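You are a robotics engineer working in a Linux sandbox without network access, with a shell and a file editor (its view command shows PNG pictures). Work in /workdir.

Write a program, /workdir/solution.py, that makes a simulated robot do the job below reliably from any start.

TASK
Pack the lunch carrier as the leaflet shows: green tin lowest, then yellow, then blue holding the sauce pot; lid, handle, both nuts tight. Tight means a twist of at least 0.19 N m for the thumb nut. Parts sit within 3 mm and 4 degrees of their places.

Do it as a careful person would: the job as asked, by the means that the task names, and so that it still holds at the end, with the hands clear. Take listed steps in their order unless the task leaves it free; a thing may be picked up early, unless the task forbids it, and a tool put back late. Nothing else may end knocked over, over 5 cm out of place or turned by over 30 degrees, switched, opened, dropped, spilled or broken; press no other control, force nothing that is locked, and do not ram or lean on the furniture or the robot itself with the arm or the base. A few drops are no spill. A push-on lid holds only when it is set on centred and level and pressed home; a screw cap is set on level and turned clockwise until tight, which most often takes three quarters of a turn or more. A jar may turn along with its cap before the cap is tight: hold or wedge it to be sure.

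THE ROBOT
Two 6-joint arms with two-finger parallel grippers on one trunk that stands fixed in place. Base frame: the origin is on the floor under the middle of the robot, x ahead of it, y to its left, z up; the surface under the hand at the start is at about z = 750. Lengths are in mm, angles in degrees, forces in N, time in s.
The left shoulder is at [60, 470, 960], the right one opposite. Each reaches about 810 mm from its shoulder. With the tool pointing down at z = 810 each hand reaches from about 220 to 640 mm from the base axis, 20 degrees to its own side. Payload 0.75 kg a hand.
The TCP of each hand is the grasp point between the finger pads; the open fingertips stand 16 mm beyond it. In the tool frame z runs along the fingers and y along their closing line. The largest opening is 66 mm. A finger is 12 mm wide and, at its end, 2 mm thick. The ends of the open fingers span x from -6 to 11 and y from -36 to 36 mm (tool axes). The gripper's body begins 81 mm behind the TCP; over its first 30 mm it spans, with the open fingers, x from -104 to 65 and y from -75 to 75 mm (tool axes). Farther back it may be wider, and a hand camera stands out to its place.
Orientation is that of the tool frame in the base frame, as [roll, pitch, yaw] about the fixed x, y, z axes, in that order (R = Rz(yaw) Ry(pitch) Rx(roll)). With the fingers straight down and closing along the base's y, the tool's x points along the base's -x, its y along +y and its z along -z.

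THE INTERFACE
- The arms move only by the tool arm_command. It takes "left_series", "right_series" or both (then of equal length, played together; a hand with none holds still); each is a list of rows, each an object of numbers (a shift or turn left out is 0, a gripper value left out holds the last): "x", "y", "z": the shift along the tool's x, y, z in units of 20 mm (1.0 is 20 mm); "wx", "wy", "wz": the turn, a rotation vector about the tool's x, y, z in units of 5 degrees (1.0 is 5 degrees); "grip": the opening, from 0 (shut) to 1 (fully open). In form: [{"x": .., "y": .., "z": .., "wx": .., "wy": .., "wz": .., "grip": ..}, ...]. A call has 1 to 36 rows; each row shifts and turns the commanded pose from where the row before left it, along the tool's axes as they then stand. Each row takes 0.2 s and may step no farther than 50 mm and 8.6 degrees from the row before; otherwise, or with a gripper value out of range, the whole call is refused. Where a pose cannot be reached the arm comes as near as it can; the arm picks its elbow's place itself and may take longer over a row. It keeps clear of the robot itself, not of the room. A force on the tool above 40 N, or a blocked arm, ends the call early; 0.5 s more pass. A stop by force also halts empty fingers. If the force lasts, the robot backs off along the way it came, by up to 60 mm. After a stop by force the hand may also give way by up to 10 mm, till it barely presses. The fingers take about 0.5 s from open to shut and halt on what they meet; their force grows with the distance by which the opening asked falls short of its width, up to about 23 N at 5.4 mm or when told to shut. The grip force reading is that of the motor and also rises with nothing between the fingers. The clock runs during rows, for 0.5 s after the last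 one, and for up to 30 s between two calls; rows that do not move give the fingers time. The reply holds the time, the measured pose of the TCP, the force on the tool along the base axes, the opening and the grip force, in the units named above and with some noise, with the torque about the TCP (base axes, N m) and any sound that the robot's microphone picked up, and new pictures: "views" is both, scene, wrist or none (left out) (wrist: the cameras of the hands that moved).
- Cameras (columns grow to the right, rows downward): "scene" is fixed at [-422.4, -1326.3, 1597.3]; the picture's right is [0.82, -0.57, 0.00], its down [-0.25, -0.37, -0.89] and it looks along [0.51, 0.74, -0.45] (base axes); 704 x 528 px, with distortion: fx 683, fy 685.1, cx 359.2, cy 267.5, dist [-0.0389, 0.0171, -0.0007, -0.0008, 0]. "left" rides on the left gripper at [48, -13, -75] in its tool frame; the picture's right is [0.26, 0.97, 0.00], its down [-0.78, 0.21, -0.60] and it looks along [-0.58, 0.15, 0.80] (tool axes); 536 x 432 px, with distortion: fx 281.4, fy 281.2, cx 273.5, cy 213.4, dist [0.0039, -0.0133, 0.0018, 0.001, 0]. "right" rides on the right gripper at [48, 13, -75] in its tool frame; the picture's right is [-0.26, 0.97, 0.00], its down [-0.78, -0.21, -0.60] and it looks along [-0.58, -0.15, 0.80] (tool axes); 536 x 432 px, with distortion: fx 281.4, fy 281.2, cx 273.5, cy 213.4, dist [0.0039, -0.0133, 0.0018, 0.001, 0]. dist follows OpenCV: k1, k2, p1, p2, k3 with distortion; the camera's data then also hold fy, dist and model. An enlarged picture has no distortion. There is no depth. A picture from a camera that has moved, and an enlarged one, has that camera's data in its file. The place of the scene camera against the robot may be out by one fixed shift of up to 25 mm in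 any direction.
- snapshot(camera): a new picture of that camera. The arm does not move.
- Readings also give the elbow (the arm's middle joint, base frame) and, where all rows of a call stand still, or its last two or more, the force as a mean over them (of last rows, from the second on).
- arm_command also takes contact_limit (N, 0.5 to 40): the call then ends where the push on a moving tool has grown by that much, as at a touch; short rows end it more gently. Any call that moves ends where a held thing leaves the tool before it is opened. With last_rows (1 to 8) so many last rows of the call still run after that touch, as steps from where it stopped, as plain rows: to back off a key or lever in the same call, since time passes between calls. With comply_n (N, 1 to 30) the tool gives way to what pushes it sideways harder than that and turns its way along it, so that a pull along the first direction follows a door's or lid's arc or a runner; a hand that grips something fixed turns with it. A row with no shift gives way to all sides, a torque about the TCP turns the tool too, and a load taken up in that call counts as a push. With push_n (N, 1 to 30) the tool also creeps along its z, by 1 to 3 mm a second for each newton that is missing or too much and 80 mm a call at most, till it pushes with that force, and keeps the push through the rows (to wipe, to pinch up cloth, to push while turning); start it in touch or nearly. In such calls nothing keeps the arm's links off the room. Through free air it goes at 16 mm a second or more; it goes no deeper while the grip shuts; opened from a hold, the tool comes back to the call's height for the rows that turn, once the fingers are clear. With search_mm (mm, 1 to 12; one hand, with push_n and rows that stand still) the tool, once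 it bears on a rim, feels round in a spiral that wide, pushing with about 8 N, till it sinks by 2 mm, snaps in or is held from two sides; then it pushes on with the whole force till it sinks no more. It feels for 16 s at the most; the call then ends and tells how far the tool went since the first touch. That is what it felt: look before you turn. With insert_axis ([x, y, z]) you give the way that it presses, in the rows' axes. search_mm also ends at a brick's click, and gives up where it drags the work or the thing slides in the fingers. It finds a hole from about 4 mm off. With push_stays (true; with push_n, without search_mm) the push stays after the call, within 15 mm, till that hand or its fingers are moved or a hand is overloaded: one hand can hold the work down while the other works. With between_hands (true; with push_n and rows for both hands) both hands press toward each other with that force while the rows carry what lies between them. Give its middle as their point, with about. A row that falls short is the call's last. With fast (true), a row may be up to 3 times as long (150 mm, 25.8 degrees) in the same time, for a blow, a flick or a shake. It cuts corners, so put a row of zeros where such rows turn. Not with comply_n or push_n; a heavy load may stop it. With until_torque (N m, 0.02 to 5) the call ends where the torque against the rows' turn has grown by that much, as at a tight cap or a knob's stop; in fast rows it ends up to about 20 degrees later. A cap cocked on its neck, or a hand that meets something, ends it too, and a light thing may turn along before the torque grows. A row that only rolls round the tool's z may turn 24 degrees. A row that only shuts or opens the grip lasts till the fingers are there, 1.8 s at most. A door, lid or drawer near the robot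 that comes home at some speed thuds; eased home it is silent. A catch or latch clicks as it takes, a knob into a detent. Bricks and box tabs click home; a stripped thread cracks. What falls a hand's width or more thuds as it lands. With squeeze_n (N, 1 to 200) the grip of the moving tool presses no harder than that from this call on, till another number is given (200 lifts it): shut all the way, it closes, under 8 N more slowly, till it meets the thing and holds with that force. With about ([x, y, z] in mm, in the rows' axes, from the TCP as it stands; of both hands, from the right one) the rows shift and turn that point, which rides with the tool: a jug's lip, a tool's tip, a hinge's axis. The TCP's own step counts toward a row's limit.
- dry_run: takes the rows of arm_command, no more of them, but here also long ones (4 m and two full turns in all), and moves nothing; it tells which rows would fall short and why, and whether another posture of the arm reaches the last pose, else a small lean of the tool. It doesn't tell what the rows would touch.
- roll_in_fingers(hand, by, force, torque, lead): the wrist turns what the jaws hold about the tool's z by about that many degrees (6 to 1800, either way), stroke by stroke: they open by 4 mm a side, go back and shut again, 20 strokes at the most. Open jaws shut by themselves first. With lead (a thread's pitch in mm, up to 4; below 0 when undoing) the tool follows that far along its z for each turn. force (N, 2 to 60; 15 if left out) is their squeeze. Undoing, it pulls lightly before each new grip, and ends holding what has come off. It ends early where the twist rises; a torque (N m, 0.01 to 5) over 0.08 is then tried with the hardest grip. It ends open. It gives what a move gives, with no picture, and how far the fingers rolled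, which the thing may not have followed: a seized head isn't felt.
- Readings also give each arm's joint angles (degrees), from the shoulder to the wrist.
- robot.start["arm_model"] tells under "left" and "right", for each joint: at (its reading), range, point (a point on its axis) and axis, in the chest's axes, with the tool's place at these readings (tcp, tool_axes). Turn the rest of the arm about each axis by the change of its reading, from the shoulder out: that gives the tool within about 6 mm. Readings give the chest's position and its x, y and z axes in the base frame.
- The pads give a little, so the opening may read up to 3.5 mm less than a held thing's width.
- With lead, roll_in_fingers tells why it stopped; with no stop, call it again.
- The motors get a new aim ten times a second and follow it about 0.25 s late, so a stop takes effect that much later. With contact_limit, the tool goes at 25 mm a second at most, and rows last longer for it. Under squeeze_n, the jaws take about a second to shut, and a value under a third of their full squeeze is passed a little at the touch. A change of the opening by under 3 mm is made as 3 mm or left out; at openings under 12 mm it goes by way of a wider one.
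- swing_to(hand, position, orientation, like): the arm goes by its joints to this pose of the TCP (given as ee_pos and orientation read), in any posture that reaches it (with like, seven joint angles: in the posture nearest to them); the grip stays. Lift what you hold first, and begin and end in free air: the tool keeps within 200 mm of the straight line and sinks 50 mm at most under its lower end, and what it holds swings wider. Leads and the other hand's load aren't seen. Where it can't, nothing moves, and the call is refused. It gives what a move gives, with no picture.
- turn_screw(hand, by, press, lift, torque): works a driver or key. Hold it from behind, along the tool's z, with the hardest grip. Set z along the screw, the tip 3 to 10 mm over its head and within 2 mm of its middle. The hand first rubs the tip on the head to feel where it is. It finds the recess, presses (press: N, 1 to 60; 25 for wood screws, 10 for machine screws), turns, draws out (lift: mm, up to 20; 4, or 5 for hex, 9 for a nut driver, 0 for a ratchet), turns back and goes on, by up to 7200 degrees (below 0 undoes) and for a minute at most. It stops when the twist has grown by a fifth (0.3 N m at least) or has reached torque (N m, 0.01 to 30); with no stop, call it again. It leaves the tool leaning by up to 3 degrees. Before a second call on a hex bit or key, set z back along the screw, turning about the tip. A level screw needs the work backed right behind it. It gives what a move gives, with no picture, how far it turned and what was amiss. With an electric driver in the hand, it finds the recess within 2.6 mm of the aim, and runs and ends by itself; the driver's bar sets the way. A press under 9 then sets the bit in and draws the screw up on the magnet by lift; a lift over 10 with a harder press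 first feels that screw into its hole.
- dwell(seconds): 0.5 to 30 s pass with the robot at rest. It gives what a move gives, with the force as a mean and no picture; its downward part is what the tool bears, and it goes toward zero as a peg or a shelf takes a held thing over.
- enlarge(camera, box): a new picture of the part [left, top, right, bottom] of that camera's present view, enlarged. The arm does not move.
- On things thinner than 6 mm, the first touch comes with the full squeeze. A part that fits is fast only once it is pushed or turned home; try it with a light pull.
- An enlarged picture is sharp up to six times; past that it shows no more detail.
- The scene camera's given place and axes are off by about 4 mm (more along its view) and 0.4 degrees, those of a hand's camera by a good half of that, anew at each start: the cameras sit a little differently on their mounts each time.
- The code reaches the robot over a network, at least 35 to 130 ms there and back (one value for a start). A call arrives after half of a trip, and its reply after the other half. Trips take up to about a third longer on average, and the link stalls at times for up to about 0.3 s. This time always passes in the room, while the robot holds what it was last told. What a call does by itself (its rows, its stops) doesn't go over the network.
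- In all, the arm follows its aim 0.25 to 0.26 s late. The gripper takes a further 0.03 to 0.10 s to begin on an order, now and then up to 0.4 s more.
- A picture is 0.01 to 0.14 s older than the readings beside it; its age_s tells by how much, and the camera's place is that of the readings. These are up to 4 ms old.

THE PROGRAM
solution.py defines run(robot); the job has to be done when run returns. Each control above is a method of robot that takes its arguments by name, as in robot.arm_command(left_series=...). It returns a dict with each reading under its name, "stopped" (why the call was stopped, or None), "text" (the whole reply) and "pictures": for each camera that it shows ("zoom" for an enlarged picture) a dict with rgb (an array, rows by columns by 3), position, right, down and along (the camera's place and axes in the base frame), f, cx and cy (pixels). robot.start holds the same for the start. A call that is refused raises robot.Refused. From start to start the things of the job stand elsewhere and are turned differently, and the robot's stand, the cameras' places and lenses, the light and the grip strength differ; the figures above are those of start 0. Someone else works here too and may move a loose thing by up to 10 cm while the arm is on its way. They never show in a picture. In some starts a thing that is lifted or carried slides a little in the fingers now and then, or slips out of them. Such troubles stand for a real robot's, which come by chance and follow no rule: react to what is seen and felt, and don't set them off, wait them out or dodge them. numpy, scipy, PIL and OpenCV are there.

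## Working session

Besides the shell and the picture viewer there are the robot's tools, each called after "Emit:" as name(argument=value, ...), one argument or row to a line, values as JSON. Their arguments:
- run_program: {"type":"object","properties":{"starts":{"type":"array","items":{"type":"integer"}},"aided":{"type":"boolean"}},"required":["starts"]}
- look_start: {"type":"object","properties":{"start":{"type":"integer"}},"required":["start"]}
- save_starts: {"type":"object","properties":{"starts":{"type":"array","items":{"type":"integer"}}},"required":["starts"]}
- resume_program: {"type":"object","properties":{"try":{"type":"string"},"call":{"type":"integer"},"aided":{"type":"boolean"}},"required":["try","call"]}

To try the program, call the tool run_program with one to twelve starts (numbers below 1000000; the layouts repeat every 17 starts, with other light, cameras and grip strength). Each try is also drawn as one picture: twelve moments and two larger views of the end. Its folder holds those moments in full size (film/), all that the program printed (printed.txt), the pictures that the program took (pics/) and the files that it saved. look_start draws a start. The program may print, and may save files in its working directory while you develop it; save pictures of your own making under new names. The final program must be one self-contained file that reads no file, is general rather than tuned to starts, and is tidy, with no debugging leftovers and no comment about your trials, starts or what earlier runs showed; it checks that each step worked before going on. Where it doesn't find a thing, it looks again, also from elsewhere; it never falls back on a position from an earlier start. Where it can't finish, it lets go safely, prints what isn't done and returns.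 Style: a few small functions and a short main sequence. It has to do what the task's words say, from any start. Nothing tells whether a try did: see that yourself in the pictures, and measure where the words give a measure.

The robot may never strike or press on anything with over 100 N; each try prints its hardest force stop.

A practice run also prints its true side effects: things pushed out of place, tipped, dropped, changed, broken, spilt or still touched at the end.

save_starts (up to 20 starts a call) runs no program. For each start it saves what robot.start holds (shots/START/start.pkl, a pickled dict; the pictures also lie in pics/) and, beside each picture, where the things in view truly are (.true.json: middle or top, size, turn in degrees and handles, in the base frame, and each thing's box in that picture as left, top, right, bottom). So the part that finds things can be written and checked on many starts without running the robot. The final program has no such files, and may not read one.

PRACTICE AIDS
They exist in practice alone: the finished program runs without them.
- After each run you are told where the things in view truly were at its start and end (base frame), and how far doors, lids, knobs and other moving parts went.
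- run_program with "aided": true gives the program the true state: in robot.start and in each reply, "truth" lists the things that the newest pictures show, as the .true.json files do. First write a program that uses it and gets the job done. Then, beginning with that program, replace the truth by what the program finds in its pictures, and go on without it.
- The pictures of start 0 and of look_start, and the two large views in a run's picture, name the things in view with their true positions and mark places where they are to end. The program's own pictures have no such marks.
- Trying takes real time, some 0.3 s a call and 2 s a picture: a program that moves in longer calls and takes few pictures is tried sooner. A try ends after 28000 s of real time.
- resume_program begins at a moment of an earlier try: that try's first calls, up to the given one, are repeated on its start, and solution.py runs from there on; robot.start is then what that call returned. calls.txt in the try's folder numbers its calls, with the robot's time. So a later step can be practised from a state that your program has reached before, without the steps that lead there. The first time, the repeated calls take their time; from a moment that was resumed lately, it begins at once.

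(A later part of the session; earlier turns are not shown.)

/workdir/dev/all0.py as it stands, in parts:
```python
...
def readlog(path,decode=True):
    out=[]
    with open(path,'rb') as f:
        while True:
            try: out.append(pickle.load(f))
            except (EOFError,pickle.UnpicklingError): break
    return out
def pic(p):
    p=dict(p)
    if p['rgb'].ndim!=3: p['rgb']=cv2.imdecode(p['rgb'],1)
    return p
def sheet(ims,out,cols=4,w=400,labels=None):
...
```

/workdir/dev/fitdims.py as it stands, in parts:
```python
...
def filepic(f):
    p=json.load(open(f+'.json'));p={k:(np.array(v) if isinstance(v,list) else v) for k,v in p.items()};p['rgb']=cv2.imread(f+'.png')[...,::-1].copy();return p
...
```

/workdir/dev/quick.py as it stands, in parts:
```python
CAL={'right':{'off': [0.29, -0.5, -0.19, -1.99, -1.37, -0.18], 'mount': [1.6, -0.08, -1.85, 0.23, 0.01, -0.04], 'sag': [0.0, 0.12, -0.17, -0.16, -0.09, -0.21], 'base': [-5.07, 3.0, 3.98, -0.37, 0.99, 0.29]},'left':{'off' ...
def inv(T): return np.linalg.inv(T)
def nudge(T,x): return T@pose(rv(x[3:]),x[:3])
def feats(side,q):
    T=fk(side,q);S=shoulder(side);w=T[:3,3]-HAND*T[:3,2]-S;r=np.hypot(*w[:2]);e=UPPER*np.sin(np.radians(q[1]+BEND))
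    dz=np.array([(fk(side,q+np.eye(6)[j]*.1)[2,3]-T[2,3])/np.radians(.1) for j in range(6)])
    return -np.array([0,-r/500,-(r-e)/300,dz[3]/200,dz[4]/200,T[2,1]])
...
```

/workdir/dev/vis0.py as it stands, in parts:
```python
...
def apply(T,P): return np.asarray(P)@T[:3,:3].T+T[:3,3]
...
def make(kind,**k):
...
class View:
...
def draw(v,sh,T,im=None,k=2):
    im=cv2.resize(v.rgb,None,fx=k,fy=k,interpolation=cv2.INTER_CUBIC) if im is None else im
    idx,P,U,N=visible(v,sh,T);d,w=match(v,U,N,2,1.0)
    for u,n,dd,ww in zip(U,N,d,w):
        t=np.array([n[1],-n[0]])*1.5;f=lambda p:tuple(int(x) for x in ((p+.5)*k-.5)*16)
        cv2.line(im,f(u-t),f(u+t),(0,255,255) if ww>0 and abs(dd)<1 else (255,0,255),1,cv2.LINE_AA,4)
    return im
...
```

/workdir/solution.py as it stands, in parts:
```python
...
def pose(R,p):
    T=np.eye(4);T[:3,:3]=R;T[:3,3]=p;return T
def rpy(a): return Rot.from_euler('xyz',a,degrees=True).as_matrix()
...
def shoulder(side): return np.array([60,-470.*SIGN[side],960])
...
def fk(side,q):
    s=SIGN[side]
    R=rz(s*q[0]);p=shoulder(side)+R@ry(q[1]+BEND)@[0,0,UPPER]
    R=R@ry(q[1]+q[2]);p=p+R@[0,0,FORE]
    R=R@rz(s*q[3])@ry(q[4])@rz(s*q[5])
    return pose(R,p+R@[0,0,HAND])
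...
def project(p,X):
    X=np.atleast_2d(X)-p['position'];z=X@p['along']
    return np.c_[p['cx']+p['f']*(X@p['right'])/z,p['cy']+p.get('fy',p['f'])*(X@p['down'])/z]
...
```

Emit:
resume_program(
  try="008_start1",
  call=42,
  aided=true,
)

```text
start 1: the program ran to its end; ended at 259 s after 74 calls; force stops 0; side effects: none; picture: runs/010_start1/film.png
truly, at the start (base frame, mm): carrier frame middle [524.0, -36.0, 839.0], turned -91.0 degrees; green food tin middle [532.0, 148.0, 779.0], turned -91.0 degrees; yellow food tin middle [441.0, -220.0, 779.0], turned -91.0 degrees; blue food tin middle [478.0, 376.0, 779.0], turned -18.0 degrees; red sauce pot middle [440.0, 192.0, 769.0], turned 41.0 degrees; carrier lid middle [482.0, -414.0, 768.0], turned 27.0 degrees; carrier handle middle [414.0, -30.0, 781.0], turned -91.0 degrees; thumb nut middle [526.0, -188.0, 765.0], turned -109.0 degrees; thumb nut middle [374.0, -116.0, 762.0], turned -153.0 degrees; long bamboo board middle [489.0, -36.0, 754.0], turned -91.0 degrees; lunch leaflet middle [713.0, -35.0, 874.0], turned -90.0 degrees; rice crumb middle [662.0, -226.0, 753.0], turned -90.0 degrees
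truly, at the end (base frame, mm): carrier frame middle [476.0, -138.0, 839.0], turned -127.0 degrees; green food tin middle [532.0, 148.0, 779.0], turned -91.0 degrees; yellow food tin middle [445.0, -297.0, 779.0], turned -95.0 degrees; blue food tin middle [478.0, 376.0, 779.0], turned -18.0 degrees; red sauce pot middle [440.0, 192.0, 769.0], turned 41.0 degrees; carrier lid middle [503.0, -420.0, 768.0], turned 27.0 degrees; carrier handle middle [414.0, -30.0, 781.0], turned -91.0 degrees; thumb nut middle [526.0, -188.0, 765.0], turned -109.0 degrees; thumb nut middle [374.0, -116.0, 762.0], turned -154.0 degrees; rice crumb middle [650.0, -248.0, 753.0], turned 50.0 degrees; rice crumb middle [662.0, -226.0, 753.0], turned -90.0 degrees; rice crumb middle [657.0, -182.0, 753.0], turned 120.0 degrees; rice crumb middle [690.0, -202.0, 753.0], turned -20.0 degrees; rice crumb middle [722.0, -214.0, 753.0], turned -170.0 degrees; swirl plate middle [810.0, -342.0, 761.0], turned -90.0 degrees; dirty spoon middle [830.0, -311.0, 766.0], turned 1.0 degrees
2 0.2] [0.05 0.09 0.  ]
   on [0.4 0.  0.3] [0.05 0.09 0.  ]
   on [0.  0.  0.4] [0.05 0.09 0.  ]
high 1.5 [ 0.    0.33  1.21 -0.   -1.54  0.  ]
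   [ 1.4 -0.3  7.7] [-0.17 -1.29  0.19] [ 0.09 -0.94  0.05 -0.36 -0.36 -0.04]
   [-1.5  0.7 -0.8] [0.01 0.22 0.1 ] [ 0.09 -0.1   0.32  0.05  0.   -0.02]
   [0.  0.4 1.9] [0.05 0.09 0.  ] [ 0.02 -0.01 -0.36  0.06  0.44  0.01]
   [-0.8  0.1 -1.5] [ 0.09 -0.05  0.  ] [-0.01 -0.15  0.54  0.08 -0.45 -0.02]
   [-1.1 -0.4  0.1] [-0.09  0.05  0.  ] [ 0.   -0.2   0.31 -0.08 -0.05  0.02]
   [ 0.7 -0.5  1.8] [ 0.09 -0.05  0.  ] [-0.1   0.01 -0.37  0.08  0.3  -0.12]
   [-0.4  0.5  0.3] [ 0.  -0.  -0.1] [ 0.07 -0.08  0.07  0.    0.01  0.17]
   dwell [-0.1  0.4  1.3] [ 0.  -0.  -0.1]
   on [-0.2  0.5 -0.5] [ 0.  -0.  -0.1]
   on [-0.5  0.3 -2. ] [-0.04  0.14 -0.1 ]
   on [-1.1  0.1 -2.3] [-0.04  0.14 -0.1 ]
   on [-1.6  0.2 -1.6] [-0.04  0.14 -0.1 ]
low 3 [ 0.    2.03  0.77  0.   -2.8  -0.  ]
   [ 1.5 -1.9  3.9] [-0.28 -0.88  0.2 ] [-0.16 -0.77  0.18 -0.39 -0.28 -0.08]
   [0.3 0.3 0. ] [-0.05 -0.09  0.1 ] [ 0.08 -0.    0.   -0.07 -0.09  0.03]
   [-0.2  0.3  0.1] [-0.16  0.32 -0.1 ] [ 0.15  0.12 -0.21 -0.23  0.42  0.4 ]
   [-0.4  0.7  0.6] [ 0.22 -0.01  0.3 ] [-0.01 -0.15  0.07  0.31  0.06 -0.53]
   [ 1.   0.6 -0.9] [-0.01 -0.22 -0.1 ] [ 0.11  0.16 -0.01 -0.02 -0.37  0.22]
   [-0.6  0.   0.4] [-0.04  0.14 -0.2 ] [ 0.02 -0.07  0.01 -0.05  0.2   0.26]
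   [-0.3  0.9 -0.1] [ 0.07 -0.27  0.1 ] [ 0.11 -0.17  0.29  0.1  -0.4  -0.06]
   dwell [-0.1  0.8  0.3] [ 0.02 -0.36  0.1 ]
   on [-0.9 -0.1  0.5] [-0.04  0.14  0.2 ]
   on [-1.4 -0.4  0.1] [-0.12  0.19  0.2 ]
   on [-0.6 -0.1 -0.6] [-0.04  0.14  0.1 ]
   on [ 0.1 -0.2  0.1] [-0.12  0.19  0.1 ]
low 1.5 [ 0.    1.23  0.44  0.   -1.68 -0.  ]
   [ 0.6 -0.3  3.7] [-0.18 -0.71  0.3 ] [ 0.06 -0.78  0.25 -0.25 -0.18 -0.07]
   [0.6 0.3 0.5] [-0.17  0.1   0.1 ] [ 0.15  0.07 -0.24 -0.24  0.27  0.22]
   [-0.5 -0.5  0.4] [0.14 0.04 0.2 ] [-0.16 -0.11  0.07  0.19  0.08 -0.5 ]
   [ 0.4 -0.6  0. ] [-0.06 -0.31  0.3 ] [-0.06 -0.1   0.15 -0.09 -0.37 -0.3 ]
   [-0.3  0.1  2.1] [ 0.04 -0.14 -0.1 ] [-0.   -0.4   0.08  0.05  0.19  0.06]
   [ 0.4  0.8 -0.3] [-0.09  0.05 -0.2 ] [ 0.19  0.12 -0.12 -0.12  0.04  0.47]
   [ 0.7 -0.6  0.5] [ 0.1   0.17 -0.1 ] [-0.16  0.12 -0.32  0.14  0.37 -0.16]
   dwell [ 1.1 -0.3  1.2] [ 0.14  0.04 -0.1 ]
   on [ 0.8 -0.3  0.7] [ 0.14  0.04 -0.1 ]
   on [ 0.2 -0.3  0. ] [ 0.1   0.17 -0.1 ]
   on [ 0.2 -0.5 -0.3] [ 0.14  0.04 -0.1 ]
   on [-0.4 -0.4 -1.1] [ 0.19  0.12 -0.1 ]
```

```bash
cd /workdir; head -22 runs/010_start1/printed.txt
```

```text
frame err [ 1.22 -2.32 -2.64] [-0.78 -0.18 -0.52] [0.7 1.7 2.5]
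   w 5.2 33.1
   #7 carrier frame [524.0, -37.0, 839.0] -91.0 0 [758.0, 920.0]
   #9 carrier frame [520.0, -44.0, 843.0] -92.0 3 [757.0, 929.0]
   weigh [1.6, 1.8, -7.3] [4.8, 4.4, -2.1] [-0.29, 0.17, -0.07]
   #15 carrier frame [521.0, -41.0, 853.0] -92.0 3 [767.0, 938.0]
   #18 carrier frame [476.0, -137.0, 839.0] -127.0 0 [758.0, 920.0]
   #21 carrier frame [476.0, -138.0, 839.0] -127.0 0 [758.0, 920.0]
high 3 [ 0.    0.52  2.06 -0.   -2.57  0.  ]
   [ 1.8 -1.4  5.6] [-0.29 -1.1   0.2 ] [-0.01 -0.66 -0.01 -0.46 -0.38 -0.12]
   [0.5 0.8 1.6] [0.14 0.04 0.1 ] [ 0.03  0.08 -0.44  0.14  0.38 -0.1 ]
   [-0.1  0.5 -0.7] [ 0.09 -0.05  0.1 ] [ 0.03 -0.02  0.18  0.08 -0.21 -0.09]
   [-0.4  0.1 -0.3] [-0.09  0.05  0.1 ] [ 0.05 -0.02  0.1  -0.08 -0.01 -0.03]
   [-0.4  0.2  0. ] [-0.04  0.14  0.1 ] [ 0.04  0.03 -0.04 -0.02  0.16 -0.06]
   [-1.2  0.8  0.6] [ 0.09 -0.05  0.1 ] [ 0.08 -0.29  0.36  0.08 -0.13 -0.03]
   [-0.5  0.9  0.5] [0.05 0.09 0.  ] [ 0.09 -0.04 -0.03  0.06  0.15  0.08]
   dwell [0.  0.5 1.8] [ 0.09 -0.05  0.  ]
   on [0.  0.3 0.7] [0.05 0.09 0.  ]
   on [0.1 0.2 0.2] [0.05 0.09 0.  ]
   on [0.4 0.  0.3] [0.05 0.09 0.  ]
   on [0.  0.  0.4] [0.05 0.09 0.  ]
high 1.5 [ 0.    0.33  1.21 -0.   -1.54  0.  ]
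```

```bash
cd /workdir; ls -l --time-style=full-iso runs/007_start*/pics/001* runs/007_start*/tags.pkl runs/007_start*/solution.py | awk '{print $7,$9}'; cat > tmp/t.py <<'E'
import sys; sys.path.insert(0,'/workdir/dev')
from fitdims import *
exec(open('/workdir/dev/quick.py').read())
data=pickle.load(open('/workdir/tmp/cal2.pkl','rb'))
D=[d for d in data if d['kind']=='frame' and d['s']<.5]
ims=[draw(View(pic(d['p'])),make('frame'),d['T'],k=1) for d in D[1:7:2]]
def box(x,y,z): return [[a,b,c] for a in x for b in y for c in z]
def hand(w):
    H=[]
    for s in (1,-1):
        H.append(np.array(box((-3.5,8.5),(0,2),(16,))+box((-23,29),(0,22),(-52,)))*[1,s,1]+[0,s*w/2,0])
        H.append(np.array(box((-23,36),(0,25),(-48,-81)))*[1,s,1]+[0,s*w/2,0])
    H+=[box((-22,30),(-75,75),(-81,-112)),box((-36,28),(-30,30),(-112,-215)),box((-108,-36),(-24,24),(-96,-148)),box((38,62),(0,26),(-68,-96))]
    return [np.array(h,float) for h in H]
L=readlog('/workdir/runs/004_start1/log.pkl')
def tool(side,r):
    P=CAL[side];q=np.delete(r[side+'_joint angles'],2);S=pose(np.eye(3),shoulder(side))
    return nudge(S,P['base'])@inv(S)@fk(side,q+P['off']+P['sag']*feats(side,q)),pose(rpy(r[side+'_orientation']),r[side+'_ee_pos'])
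for call,f in ((56,'062'),(61,'068'),(66,'073'),(58,'064'),(63,'070'),(14,'014')):
    r=[x[3] for x in L[:call] if x[1]=='arm_command'][-1];v=View(filepic(f'/workdir/runs/004_start1/pics/{f}_zoom'));side='left' if call>20 else 'right'
    T,Tr=tool(side,r);v.T=nudge(T@inv(Tr)@v.T,CAL[side]['mount']);im=(255*(v.rgb/255)**.55).astype(np.uint8)
    for h in hand(r['right_grip_width'])[:4 if call<20 else 9]:
        U=v.project(apply(tool('right',r)[0],h));cv2.polylines(im,[cv2.convexHull(U.astype(np.int32))],True,(0,255,255))
    ims.append(im)
sheet(ims,'/workdir/tmp/m.png',3,536)
E
python3 tmp/t.py
```

```text
00:00:00.000000000 runs/007_start1/pics/001_zoom.json
00:00:00.000000000 runs/007_start1/pics/001_zoom.png
09:33:03.644949106 runs/007_start1/solution.py
09:37:59.486615976 runs/007_start1/tags.pkl
00:00:00.000000000 runs/007_start9/pics/001_zoom.json
00:00:00.000000000 runs/007_start9/pics/001_zoom.png
09:33:04.839487215 runs/007_start9/solution.py
09:38:14.954212825 runs/007_start9/tags.pkl
```

View /workdir/tmp/m.png

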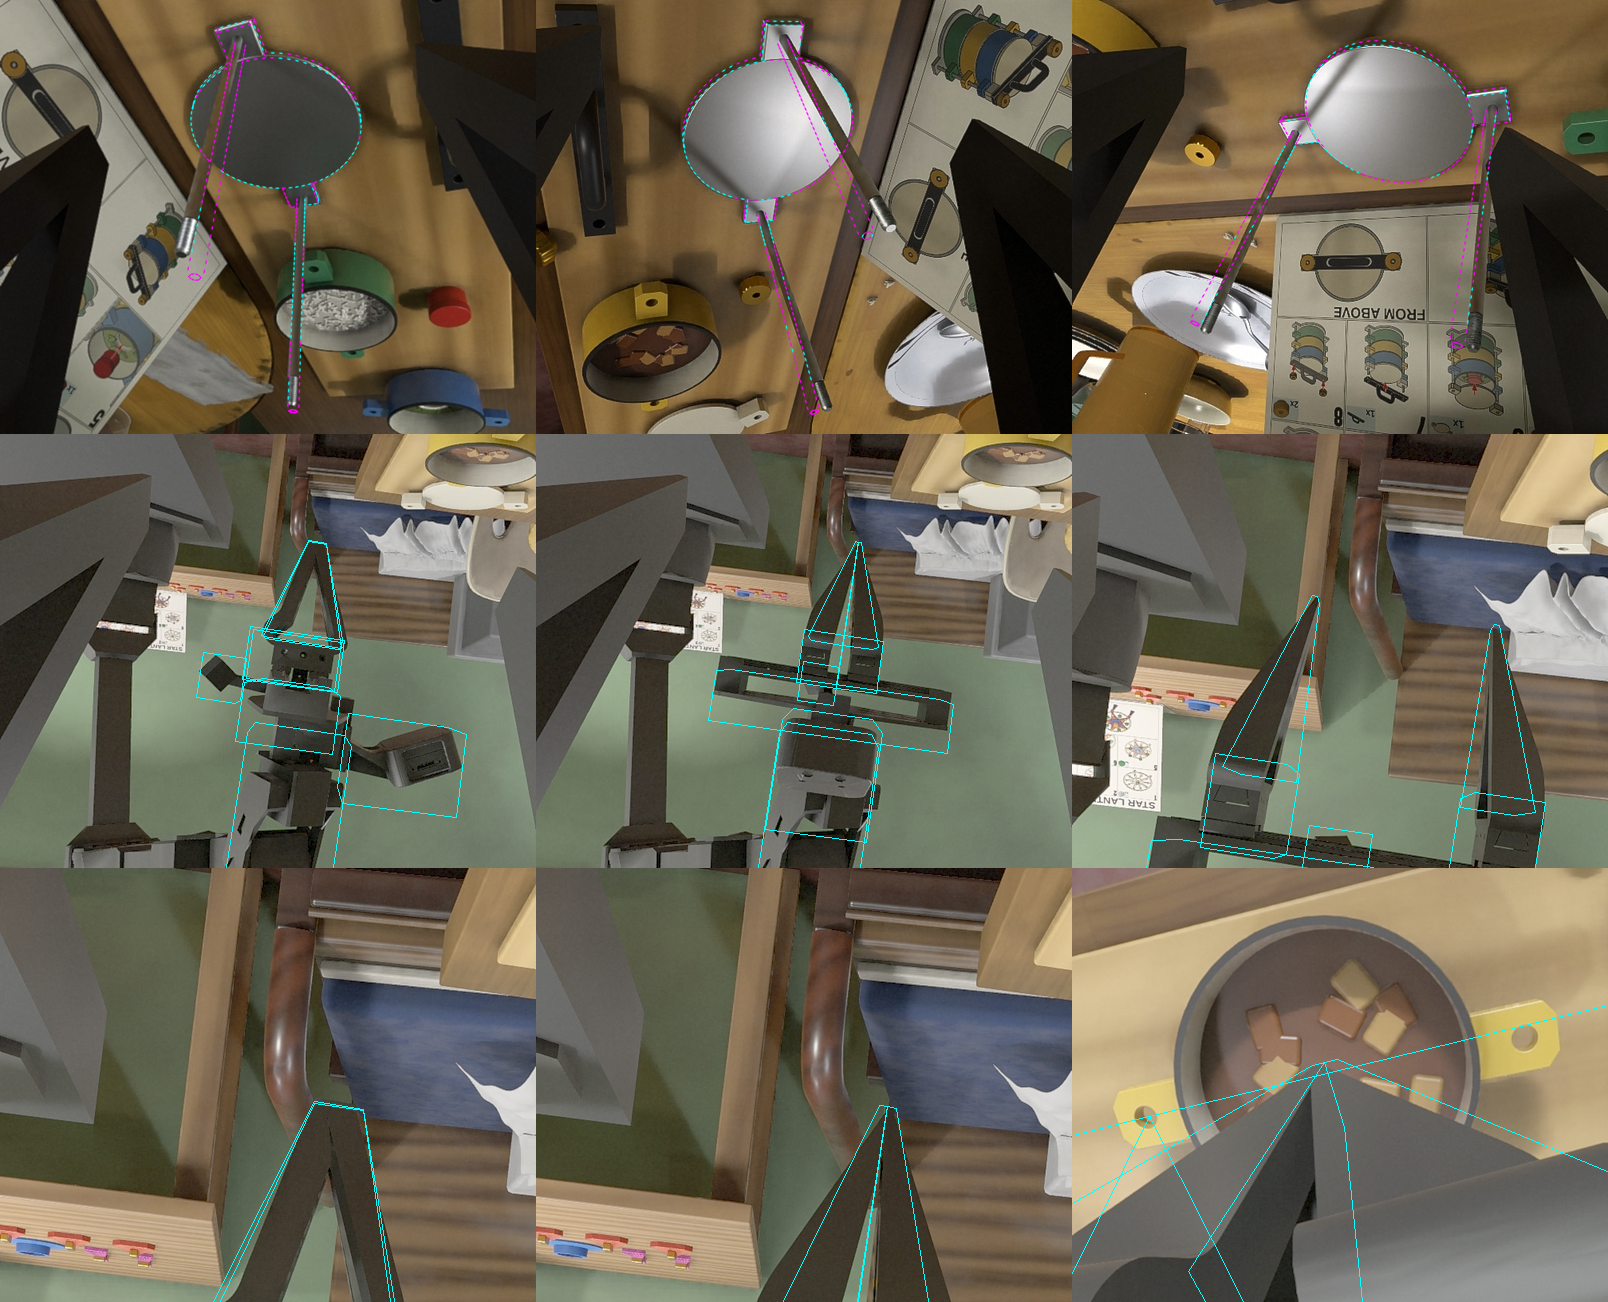

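```bash
cd /workdir; ls; ls dev tmp runs; wc -l dev/*.py; cat dev/base0.py dev/kin.py
```

```text
dev
pics
runs
shots
solution.py
start0
tmp
dev:
all0.py
base0.py
fitdims.py
kin.py
quick.py
util.py
vis0.py

runs:
002_start1
003_start1
004_start1
005_start1
005_start5
005_start8
006_start1
007_start1
007_start9
008_start1
009_start1
010_start1

tmp:
c.py
cal.pkl
cal2.pkl
calib1.txt
m.png
m2.png
mont.py
scenes0.png
scenes1.png
scenes2.png
t.py
  258 dev/all0.py
   39 dev/base0.py
   32 dev/fitdims.py
   51 dev/kin.py
   24 dev/quick.py
   38 dev/util.py
  130 dev/vis0.py
  572 total
import numpy as np, pickle, time, os
from scipy.spatial.transform import Rotation as Rot
np.set_printoptions(precision=2,suppress=True,linewidth=200)
def pose(R,p):
    T=np.eye(4);T[:3,:3]=R;T[:3,3]=p;return T
def rpy(a): return Rot.from_euler('xyz',a,degrees=True).as_matrix()
def rv(v): return Rot.from_rotvec(v,degrees=True).as_matrix()
def vr(R): return Rot.from_matrix(R).as_rotvec(degrees=True)
def down(yaw,p): return pose(rpy([180,0,180+yaw]),p)
class Arm:
    def __init__(s,robot,side):
        s.r=robot;s.side=side;s.take(robot.start);s.cmd=s.T.copy()
    def take(s,r):
        s.last=r
        s.T=pose(rpy(r[s.side+'_orientation']),r[s.side+'_ee_pos']);s.q=np.array(r[s.side+'_joint angles']);s.F=np.array(r[s.side+'_contact_force']);s.w=r[s.side+'_grip_width'];s.tq=np.array(r[s.side+'_torque'])
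        if r['stopped']: print('STOPPED',r['stopped'])
    def rows(s,G,step=30,ang=8):
        d=G[:3,3]-s.cmd[:3,3];w=vr(s.cmd[:3,:3].T@G[:3,:3])
        n=int(max(1,np.ceil(np.linalg.norm(d)/step),np.ceil(np.linalg.norm(w)/ang)))
        out=[];R=s.cmd[:3,:3]
        for i in range(n):
            t=R.T@d/n/20;o=w/n/5
            out.append(dict(x=t[0],y=t[1],z=t[2],wx=o[0],wy=o[1],wz=o[2]));R=R@rv(w/n)
        return [{k:float(v) for k,v in r.items()} for r in out]
    def go(s,G,step=30,still=0,**kw):
        rows=s.rows(G,step)+[{}]*still
        for i in range(0,len(rows),36):
            s.take(s.r.arm_command(**{s.side+'_series':rows[i:i+36]},**(kw if i+36>=len(rows) else {})))
        s.cmd=G.copy()
    def grip(s,mm,**kw):
        s.take(s.r.arm_command(**{s.side+'_series':[{'grip':mm/66}]},**kw))
    def err(s,G): return G[:3,3]-s.T[:3,3], vr(G[:3,:3]@s.T[:3,:3].T)
    def settle(s,G,n=3,gain=1,**kw):
        for i in range(n):
            d,w=s.err(G)
            s.go(pose(rv(w*gain)@s.cmd[:3,:3],s.cmd[:3,3]+d*gain),**kw)
    def show(s,tag,G):
        d,w=s.err(G);c,cw=s.err(s.cmd)
        print(tag,'t',s.last['time_s'],'err',d,w,'cmd-read',c,cw,'F',s.F,'tq',s.tq,'w',s.w,'q',s.q)
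import cv2
UPPER=305.85;BEND=11.23;FORE=300.;HAND=199.7
SIGN={'left':-1,'right':1}
def shoulder(side): return np.array([60,-470.*SIGN[side],960])
def rx(a): return rv([a,0,0])
def ry(a): return rv([0,a,0])
def rz(a): return rv([0,0,a])
def fk(side,q):
    s=SIGN[side]
    R=rz(s*q[0]);p=shoulder(side)+R@ry(q[1]+BEND)@[0,0,UPPER]
    R=R@ry(q[1]+q[2]);p=p+R@[0,0,FORE]
    R=R@rz(s*q[3])@ry(q[4])@rz(s*q[5])
    return pose(R,p+R@[0,0,HAND])
def ik(side,T):
    s=SIGN[side];w=T[:3,3]-HAND*T[:3,2]-shoulder(side);d=np.linalg.norm(w)
    if d>=UPPER+FORE: return None
    a=np.degrees(np.arctan2(w[1],w[0]))
    q1=np.degrees(np.arccos(w[2]/d)-np.arccos((UPPER**2+d*d-FORE**2)/(2*UPPER*d)))-BEND
    q2=np.degrees(np.arccos((d*d-UPPER**2-FORE**2)/(2*UPPER*FORE)))+BEND
    M=(rz(a)@ry(q1+q2)).T@T[:3,:3]
    e=Rot.from_matrix(M).as_euler('ZYZ',degrees=True)
    return np.array([s*a,q1,q2,s*e[0],e[1],s*e[2]])
class Log:
    def __init__(s,robot): s.r=robot;s.start=robot.start;s.Refused=robot.Refused;s.f=open('log.pkl','wb');s.n=0
    def __getattr__(s,name):
        def call(**kw):
            r=getattr(s.r,name)(**kw);s.n+=1
            pickle.dump((s.n,name,kw,{k:(v if k!='pictures' else {c:{a:(b if a!='rgb' else cv2.imencode('.jpg',b,[1,97,cv2.IMWRITE_JPEG_SAMPLING_FACTOR,cv2.IMWRITE_JPEG_SAMPLING_FACTOR_444])[1]) for a,b in p.items()} for c,p in v.items()}) for k,v in r.items()}),s.f);s.f.flush()
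            return r
        return call
def project(p,X):
    X=np.atleast_2d(X)-p['position'];z=X@p['along']
    return np.c_[p['cx']+p['f']*(X@p['right'])/z,p['cy']+p.get('fy',p['f'])*(X@p['down'])/z]
def rows_of(T,poses):
    out=[]
    for U in poses:
        D=np.linalg.inv(T)@U;T=U
        out.append(dict(zip(('x','y','z','wx','wy','wz'),map(float,np.r_[D[:3,3]/20,vr(D[:3,:3])/5]))))
    return out
def follow(a,poses,still=0,**kw):
    rows=rows_of(a.cmd,poses)+[{}]*still
    for i in range(0,len(rows),36): a.take(a.r.arm_command(**{a.side+'_series':rows[i:i+36]},**kw))
    a.cmd=poses[-1].copy()
    if a.last['stopped'] or 'out of reach' in a.last['text']: a.cmd=a.T.copy();print([l for l in a.last['text'].split('\n') if 'reach' in l])
def jgo(a,G,still=0):
    q0=ik(a.side,a.cmd);q1=ik(a.side,G)
    if q0 is None: q0=np.delete(a.q,2)
    for n in range(1,200):
        P=[fk(a.side,q0+(q1-q0)*(i+1)/n) for i in range(n)];R=np.array([list(r.values()) for r in rows_of(a.cmd,P)])
        if np.linalg.norm(R[:,:3],axis=1).max()<2 and np.linalg.norm(R[:,3:],axis=1).max()<1.68: break
    follow(a,P,still)
```

```bash
cd /workdir; cat dev/vis0.py dev/util.py dev/quick.py
```

```text
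from scipy.spatial import ConvexHull
def inv(T): return np.linalg.inv(T)
def apply(T,P): return np.asarray(P)@T[:3,:3].T+T[:3,3]
def unit(v): return v/np.linalg.norm(v,axis=-1,keepdims=True)
def ring(r,z,x=0,n=48):
    a=np.arange(n)*2*np.pi/n
    return np.c_[x+r*np.cos(a),r*np.sin(a),np.full(n,float(z))]
def hull(P): return np.unique(ConvexHull(P).equations.round(5),axis=0)
class Shape:
    def __init__(s): s.solids=[];s.P=np.zeros((0,3));s.D=np.zeros((0,3));s.r=np.zeros(0)
    def edge(s,P,D,thick=0):
        for r in ({thick,-thick} if np.isscalar(thick) and thick==0 else (thick,-thick) if np.isscalar(thick) else thick):
            s.P=np.r_[s.P,P];s.D=np.r_[s.D,D];s.r=np.r_[s.r,np.full(len(P),r)]
        return s
    def circle(s,r,z,x=0,thick=0,n=None):
        P=ring(r,z,x,n or (72 if r>30 else 36 if r>7 else 16))
        return s.edge(P,np.c_[-P[:,1],P[:,0]-x,0*P[:,0]]/r,thick)
    def line(s,a,b,thick=0,n=None):
        a=np.array(a,float);b=np.array(b,float);n=n or max(1,int(np.linalg.norm(b-a)/4))
        return s.edge(a+np.outer((np.arange(n)+.5)/n,b-a),np.tile(unit(b-a),(n,1)),thick)
    def drum(s,r,z0,z1,x=0,n=None):
        s.solids.append(hull(np.r_[ring(r,z0,x),ring(r,z1,x)]));return s.line((x,0,z0),(x,0,z1),r,n)
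    def block(s,poly,z0,z1,skip=(),ns=None):
        lo=np.c_[poly,np.full(len(poly),z0)];hi=np.c_[poly,np.full(len(poly),z1)]
        s.solids.append(hull(np.r_[lo,hi]))
        for i in range(len(poly)):
            if i not in skip:
                s.line(lo[i-1],lo[i],n=ns and ns[i]).line(hi[i-1],hi[i],n=ns and ns[i])
            s.line(lo[i],hi[i],n=2)
        return s
    def outline(s,eye):
        to=eye-s.P;to=to-s.D*(to*s.D).sum(1,keepdims=True);d=np.linalg.norm(to,axis=1,keepdims=True);to=to/d;r=s.r[:,None]
        c=np.minimum(abs(r)/d,1)
        return s.P+(abs(r)*c*to+r*np.sqrt(1-c*c)*np.cross(s.D,to))*(c<.85),s.D,s.r
def hidden(P,eye,solids,grow=-.25):
    out=np.zeros(len(P),bool)
    for E in solids:
        a=P@E[:,:3].T+E[:,3]-grow;b=E[:,:3]@eye+E[:,3]-grow
        t=a/(a-b+1e-12)
        t0=np.where((a>0)&(b<=0),t,0).max(1);t1=np.where((a<=0)&(b>0),t,1).min(1)
        out|=(t0<t1)&~((a>0)&(b>0)).any(1)
    return out
def lug(x0,x1,w,c,sg): return sg*np.array([[x0,-w],[x1-c,-w],[x1,c-w],[x1,w-c],[x1-c,w],[x0,w]],float)
PAR={'tin':dict(rc=50.9,rt=1.15,rw=51.8,zf=4.5,w=11,c=4.45,x1=78.9,z0=25.4,z1=34.9,hr=4.1),
 'lid':dict(R=51.9,zd0=5.2,zd1=8.7,x0=51,w=11,c=4.45,x1=78.9,z0=6,hr=4.05),
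 'handle':dict(x1=78.9,w=9.8,z0=0.5,hr=3.8,px=29,pr=5.9,zl=39.5),
 'frame':dict(R=55.8,z1=5.6,w=10.9,x1=77.4,r=3,zt=5.5,z0=0.5),
 'nut':dict(z0=3.7,hr=3.4,rc=7,rt=12.3),'pot':dict(r=16.7,z0=16.3,rt=17.9,rb=16,zb=0.1)}
def make(kind,**k):
    p=type('P',(),{**PAR[kind],**k});s=Shape();NS=[4,5,1,2,1,5]
    if kind=='tin':
        s.drum(p.rw,p.zf,40,n=9).circle(p.rc,41.6,thick=p.rt).circle(p.rw,p.zf)
        for g in (1,-1): s.block(lug(50,p.x1,p.w,p.c,g),p.z0,p.z1,skip=(0,),ns=NS).circle(p.hr,p.z1,g*68)
    if kind=='lid':
        s.drum(p.R,p.zd0,p.zd1,n=1).circle(p.R,p.zd0).circle(p.R,p.zd1)
        for g in (1,-1): s.block(lug(p.x0,p.x1,p.w,p.c,g),p.z0,20,ns=NS).circle(p.hr,20,g*68)
    if kind=='handle':
        s.block(np.array([[-p.x1,-p.w],[p.x1,-p.w],[p.x1,p.w],[-p.x1,p.w]]),p.z0,8,ns=[5,36,5,36])
        s.solids.append(hull([[x,y,z+p.zl] for x in (-32,32) for y,z,_ in ring(p.pr,0)]));s.line((-18,0,p.zl),(18,0,p.zl),p.pr)
        for g in (1,-1): s.circle(p.hr,8,g*68).drum(p.pr,8,30,g*p.px,n=5)
    if kind=='frame':
        s.drum(p.R,p.z0,p.z1,n=1).circle(p.R,p.z0).circle(p.R,p.z1)
        for g in (1,-1): s.block(g*np.array([[54,-p.w],[p.x1,-p.w],[p.x1,p.w],[54,p.w]]),p.z0,p.zt,skip=(0,),ns=[5]*4).drum(p.r,6,161,g*68,n=38).circle(2,162,g*68,n=8)
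    if kind=='nut': s.drum(13,p.z0,13.5,n=4).circle(p.rt,14).circle(p.rt,p.z0).circle(p.hr,14).drum(p.rc,0,p.z0,n=2).circle(p.rc,0,n=24)
    if kind=='pot': s.drum(18,p.z0,22.5,n=3).circle(p.rt,23).circle(18,p.z0).drum(p.r,1,p.z0,n=6).circle(p.rb,p.zb)
    return s
class View:
    def __init__(s,p):
        s.rgb=p['rgb'];s.f=p['f'];s.c=np.array([p['cx'],p['cy']]);s.T=pose(Rot.from_matrix(np.c_[p['right'],p['down'],p['along']]).as_matrix(),p['position']);s.cache={}
    def project(s,P):
        Q=apply(inv(s.T),P);return s.c+s.f*Q[...,:2]/Q[...,2:]
    def grad(s,blur):
        if blur not in s.cache:
            im=cv2.GaussianBlur(np.sqrt(s.rgb.astype(np.float32)+8)*16,(0,0),blur)
            s.cache[blur]=[cv2.Sobel(im,-1,a,1-a,scale=blur/3.2) for a in (1,0)]
        return s.cache[blur]
def sample(im,U): return cv2.remap(im,U[...,0].astype(np.float32),U[...,1].astype(np.float32),cv2.INTER_LINEAR)
def visible(v,sh,T):
    eye=apply(inv(T),v.T[:3,3]);P,D,dark=sh.outline(eye)
    U=v.project(apply(T,P));t=v.project(apply(T,P+D*.1))-U
    ok=~hidden(P,eye,sh.solids)&(U>3).all(1)&(U<np.array(v.rgb.shape[1::-1])-4).all(1)
    t=unit(t);return np.nonzero(ok)[0],P[ok],U[ok],np.c_[-t[ok,1],t[ok,0]]
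def shift_search(v,U,N,reach,blur):
    gx,gy=v.grad(blur)
    a=(gx*gx-gy*gy).sum(2);b=(2*gx*gy).sum(2);m=np.hypot(a,b)+15**2
    a=np.pad(a/m,reach);b=np.pad(b/m,reach);S=0
    for (x,y),n in zip(np.round(U).astype(int),N):
        S=S+a[y:y+2*reach+1,x:x+2*reach+1]*(n[0]**2-n[1]**2)+b[y:y+2*reach+1,x:x+2*reach+1]*(2*n[0]*n[1])
    y,x=np.unravel_index(S.argmax(),S.shape);return S.max()/len(U),np.array([x,y])-reach
def match(v,U,N,reach,blur):
    gx,gy=v.grad(blur);s=np.arange(-reach-1,reach+1.01,.5)
    Q=U[:,None]+s[:,None]*N[:,None];X=sample(gx,Q);Y=sample(gy,Q);nx=N[:,None,:1];ny=N[:,None,1:]
    g=np.linalg.norm(X*nx+Y*ny,axis=2);side=np.linalg.norm(Y*nx-X*ny,axis=2)
    m=g[:,1:-1];peak=(m>=g[:,:-2])&(m>g[:,2:])&(m>7)&(m>1.8*side[:,1:-1])
    k=(peak*m/(m+25)*np.exp(-(s[1:-1]/reach*1.5)**2)).argmax(1);i=np.arange(len(U))
    l,c,r=g[i,k],g[i,k+1],g[i,k+2]
    return s[k+1]+.25*(l-r)/np.minimum(l-2*c+r,-1e-6)*peak[i,k],peak[i,k]*c/(c+25)
def nudge(T,x): return T@pose(rv(x[3:]),x[:3])
def refine(v,sh,T,reaches=(10,8,6,4,3,3,2,2),prior=(30,8)):
    T0=T
    for reach in reaches:
        idx,P,U,N=visible(v,sh,T);d,w=match(v,U,N,reach,1.0 if reach<5 else 1.6)
        J=np.stack([((v.project(apply(nudge(T,e*.01),P))-U)*N).sum(1)/.01 for e in np.eye(6)],1)
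        E=inv(T)@T0;x0=np.r_[E[:3,3],vr(E[:3,:3])];L=np.diag(1/np.repeat(prior,3)**2.);x=np.zeros(6)
        for k in range(5):
            W=w/(1+((d-J@x)/(reach*(.6 if k<2 else .3)))**2)**2/(reach/2)**2
            x=np.linalg.solve(J.T*W@J+L,J.T*W@d+L@x0)
        T=nudge(T,x)
    r=d-J@x
    return T,np.mean((w>0)&(abs(r)<1)),(idx,U+d[:,None]*N,N,w)
def find(v,sh,T,reach=60,yaws=(-6,-3,0,3,6)):
    best=[]
    for y in yaws:
      for sc in (.97,1,1.03):
        Ty=nudge(T,np.array([0,0,0,0,0,y]));Ty[:3,3]=v.T[:3,3]+(Ty[:3,3]-v.T[:3,3])*sc
        idx,P,U,N=visible(v,sh,Ty);s,d=shift_search(v,U[::2],N[::2],reach,2.5);best.append((s,d,Ty,U.mean(0)))
    s,d,T,u=max(best,key=lambda b:b[0])
    a=unit(np.r_[u-v.c,v.f]);b=unit(np.r_[u+d-v.c,v.f])
    T=v.T@pose(rv(np.degrees(np.cross(a,b))),[0,0,0])@inv(v.T)@T
    return refine(v,sh,T)
def draw(v,sh,T,im=None,k=2):
    im=cv2.resize(v.rgb,None,fx=k,fy=k,interpolation=cv2.INTER_CUBIC) if im is None else im
    idx,P,U,N=visible(v,sh,T);d,w=match(v,U,N,2,1.0)
    for u,n,dd,ww in zip(U,N,d,w):
        t=np.array([n[1],-n[0]])*1.5;f=lambda p:tuple(int(x) for x in ((p+.5)*k-.5)*16)
        cv2.line(im,f(u-t),f(u+t),(0,255,255) if ww>0 and abs(dd)<1 else (255,0,255),1,cv2.LINE_AA,4)
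    return im
KIND={'food tin':'tin','lid':'lid','handle':'handle','frame':'frame','nut':'nut','pot':'pot'}
def kind_of(name): return next((v for k,v in KIND.items() if name.endswith(k)),None)
def true_pose(t): return pose(rz(t['yaw']),[*t['centre'][:2],t['foot_top_z'][0]])
import pickle, cv2, numpy as np
def readlog(path,decode=True):
    out=[]
    with open(path,'rb') as f:
        while True:
            try: out.append(pickle.load(f))
            except (EOFError,pickle.UnpicklingError): break
    return out
def pic(p):
    p=dict(p)
    if p['rgb'].ndim!=3: p['rgb']=cv2.imdecode(p['rgb'],1)
    return p
def sheet(ims,out,cols=4,w=400,labels=None):
    ims=[cv2.resize(i,(w,int(i.shape[0]*w/i.shape[1])),interpolation=cv2.INTER_AREA) for i in ims]
    H=max(i.shape[0] for i in ims);M=np.zeros((H*((len(ims)+cols-1)//cols),w*cols,3),np.uint8)
    for k,i in enumerate(ims):
        i=i.copy()
        if labels:
            cv2.putText(i,str(labels[k]),(3,14),0,.45,(0,0,0),3);cv2.putText(i,str(labels[k]),(3,14),0,.45,(0,255,255),1)
        M[(k//cols)*H:(k//cols)*H+i.shape[0],(k%cols)*w:(k%cols+1)*w]=i
    cv2.imwrite(out,M[...,::-1])
def scatter(x,y,lim=None,size=330,line=False):
    x=np.asarray(x);y=np.asarray(y)
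    lim=lim or (x.min(),x.max(),y.min(),y.max());im=np.full((size,size,3),255,np.uint8)
    f=lambda a,b:(int(10+(a-lim[0])/(lim[1]-lim[0]+1e-9)*(size-20)),int(size-10-(b-lim[2])/(lim[3]-lim[2]+1e-9)*(size-20)))
    cv2.line(im,f(lim[0],0),f(lim[1],0),(200,200,200));cv2.line(im,f(0,lim[2]),f(0,lim[3]),(200,200,200))
    for a,b in zip(x,y): cv2.circle(im,f(a,b),2,(200,0,0),-1)
    cv2.putText(im,'x %.2f..%.2f y %.2f..%.2f'%tuple(lim),(3,size-2),0,.4,(0,0,0))
    return im
def lines(ys,size=(300,660),lim=None,title=''):
    cols=[(0,0,0),(220,0,0),(0,0,220),(0,160,0),(200,0,200),(0,170,170),(200,140,0)]
    ys=[np.asarray(y,float) for y in ys];lo,hi=lim or (min(np.nanmin(y) for y in ys),max(np.nanmax(y) for y in ys));im=np.full(size+(3,),255,np.uint8)
    f=lambda i,b,n:(int(10+i/max(n-1,1)*(size[1]-20)),int(np.clip(size[0]-10-(b-lo)/(hi-lo+1e-9)*(size[0]-20),-1e4,1e4)))
    cv2.line(im,f(0,0,2),f(1,0,2),(200,200,200))
    for y,c in zip(ys,cols):
        P=np.array([f(i,b,len(y)) for i,b in enumerate(y)]);cv2.polylines(im,[P],False,c)
        for p in P: cv2.circle(im,tuple(int(v) for v in p),2,c,-1)
    cv2.putText(im,'%s %.2f..%.2f'%(title,lo,hi),(3,12),0,.4,(0,0,0));return im
CAL={'right':{'off': [0.29, -0.5, -0.19, -1.99, -1.37, -0.18], 'mount': [1.6, -0.08, -1.85, 0.23, 0.01, -0.04], 'sag': [0.0, 0.12, -0.17, -0.16, -0.09, -0.21], 'base': [-5.07, 3.0, 3.98, -0.37, 0.99, 0.29]},'left':{'off': [0.75, -0.07, -0.32, -4.55, -1.8, -2.39], 'mount': [1.62, -0.79, 1.56, 0.57, 0.02, -0.01], 'sag': [0.0, 0.32, 0.15, 0.97, 0.97, 0.68], 'base': [-5.4, -2.93, 6.72, -0.05, 0.43, -0.75]}}

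def inv(T): return np.linalg.inv(T)
def nudge(T,x): return T@pose(rv(x[3:]),x[:3])
def feats(side,q):
    T=fk(side,q);S=shoulder(side);w=T[:3,3]-HAND*T[:3,2]-S;r=np.hypot(*w[:2]);e=UPPER*np.sin(np.radians(q[1]+BEND))
    dz=np.array([(fk(side,q+np.eye(6)[j]*.1)[2,3]-T[2,3])/np.radians(.1) for j in range(6)])
    return -np.array([0,-r/500,-(r-e)/300,dz[3]/200,dz[4]/200,T[2,1]])
def cmd_for(side,T):
    P=CAL[side];S=pose(np.eye(3),shoulder(side));q=ik(side,inv(nudge(S,P['base'])@inv(S))@T)
    q=q-P['off'];q=q-P['sag']*feats(side,q);return fk(side,q)
def up(T,h): return pose(np.eye(3),[0,0,h])@T
def tgo(a,T,still=1): jgo(a,cmd_for(a.side,T),still)
def line(a,T,h0,h1,step=6,bias=np.zeros(3),**kw):
    n=int(np.ceil(abs(h1-h0)/step));follow(a,[pose(np.eye(3),bias)@cmd_for(a.side,up(T,h)) for h in np.linspace(h0,h1,n+1)],1,**kw)
    return cmd_for(a.side,up(T,h1))[:3,3]-a.T[:3,3]
def szoom(robot,X,size):
    p=robot.start['pictures']['scene'];u=project(p,X)[0];h=size/2*p['f']/((np.array(X)-p['position'])@p['along'])
    r=robot.enlarge(camera='scene',box=[float(v) for v in np.clip((u[0]-h,u[1]-h*.75,u[0]+h,u[1]+h*.75),0,[704,528]*2)]);return r
def tell(robot,r,*names):
    for t in r['truth']:
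        if any(n in t['name'] for n in names): print('   #%d'%robot.n,t['name'],t['centre'],t['yaw'],t['tilt'],t['foot_top_z'])
def weigh(a,T,h):
    line(a,T,h,h+20);f1=a.r.dwell(seconds=1)[a.side+'_contact_force'];line(a,T,h+20,h);r=a.r.dwell(seconds=1);print('   weigh',f1,r[a.side+'_contact_force'],r[a.side+'_torque'])
```

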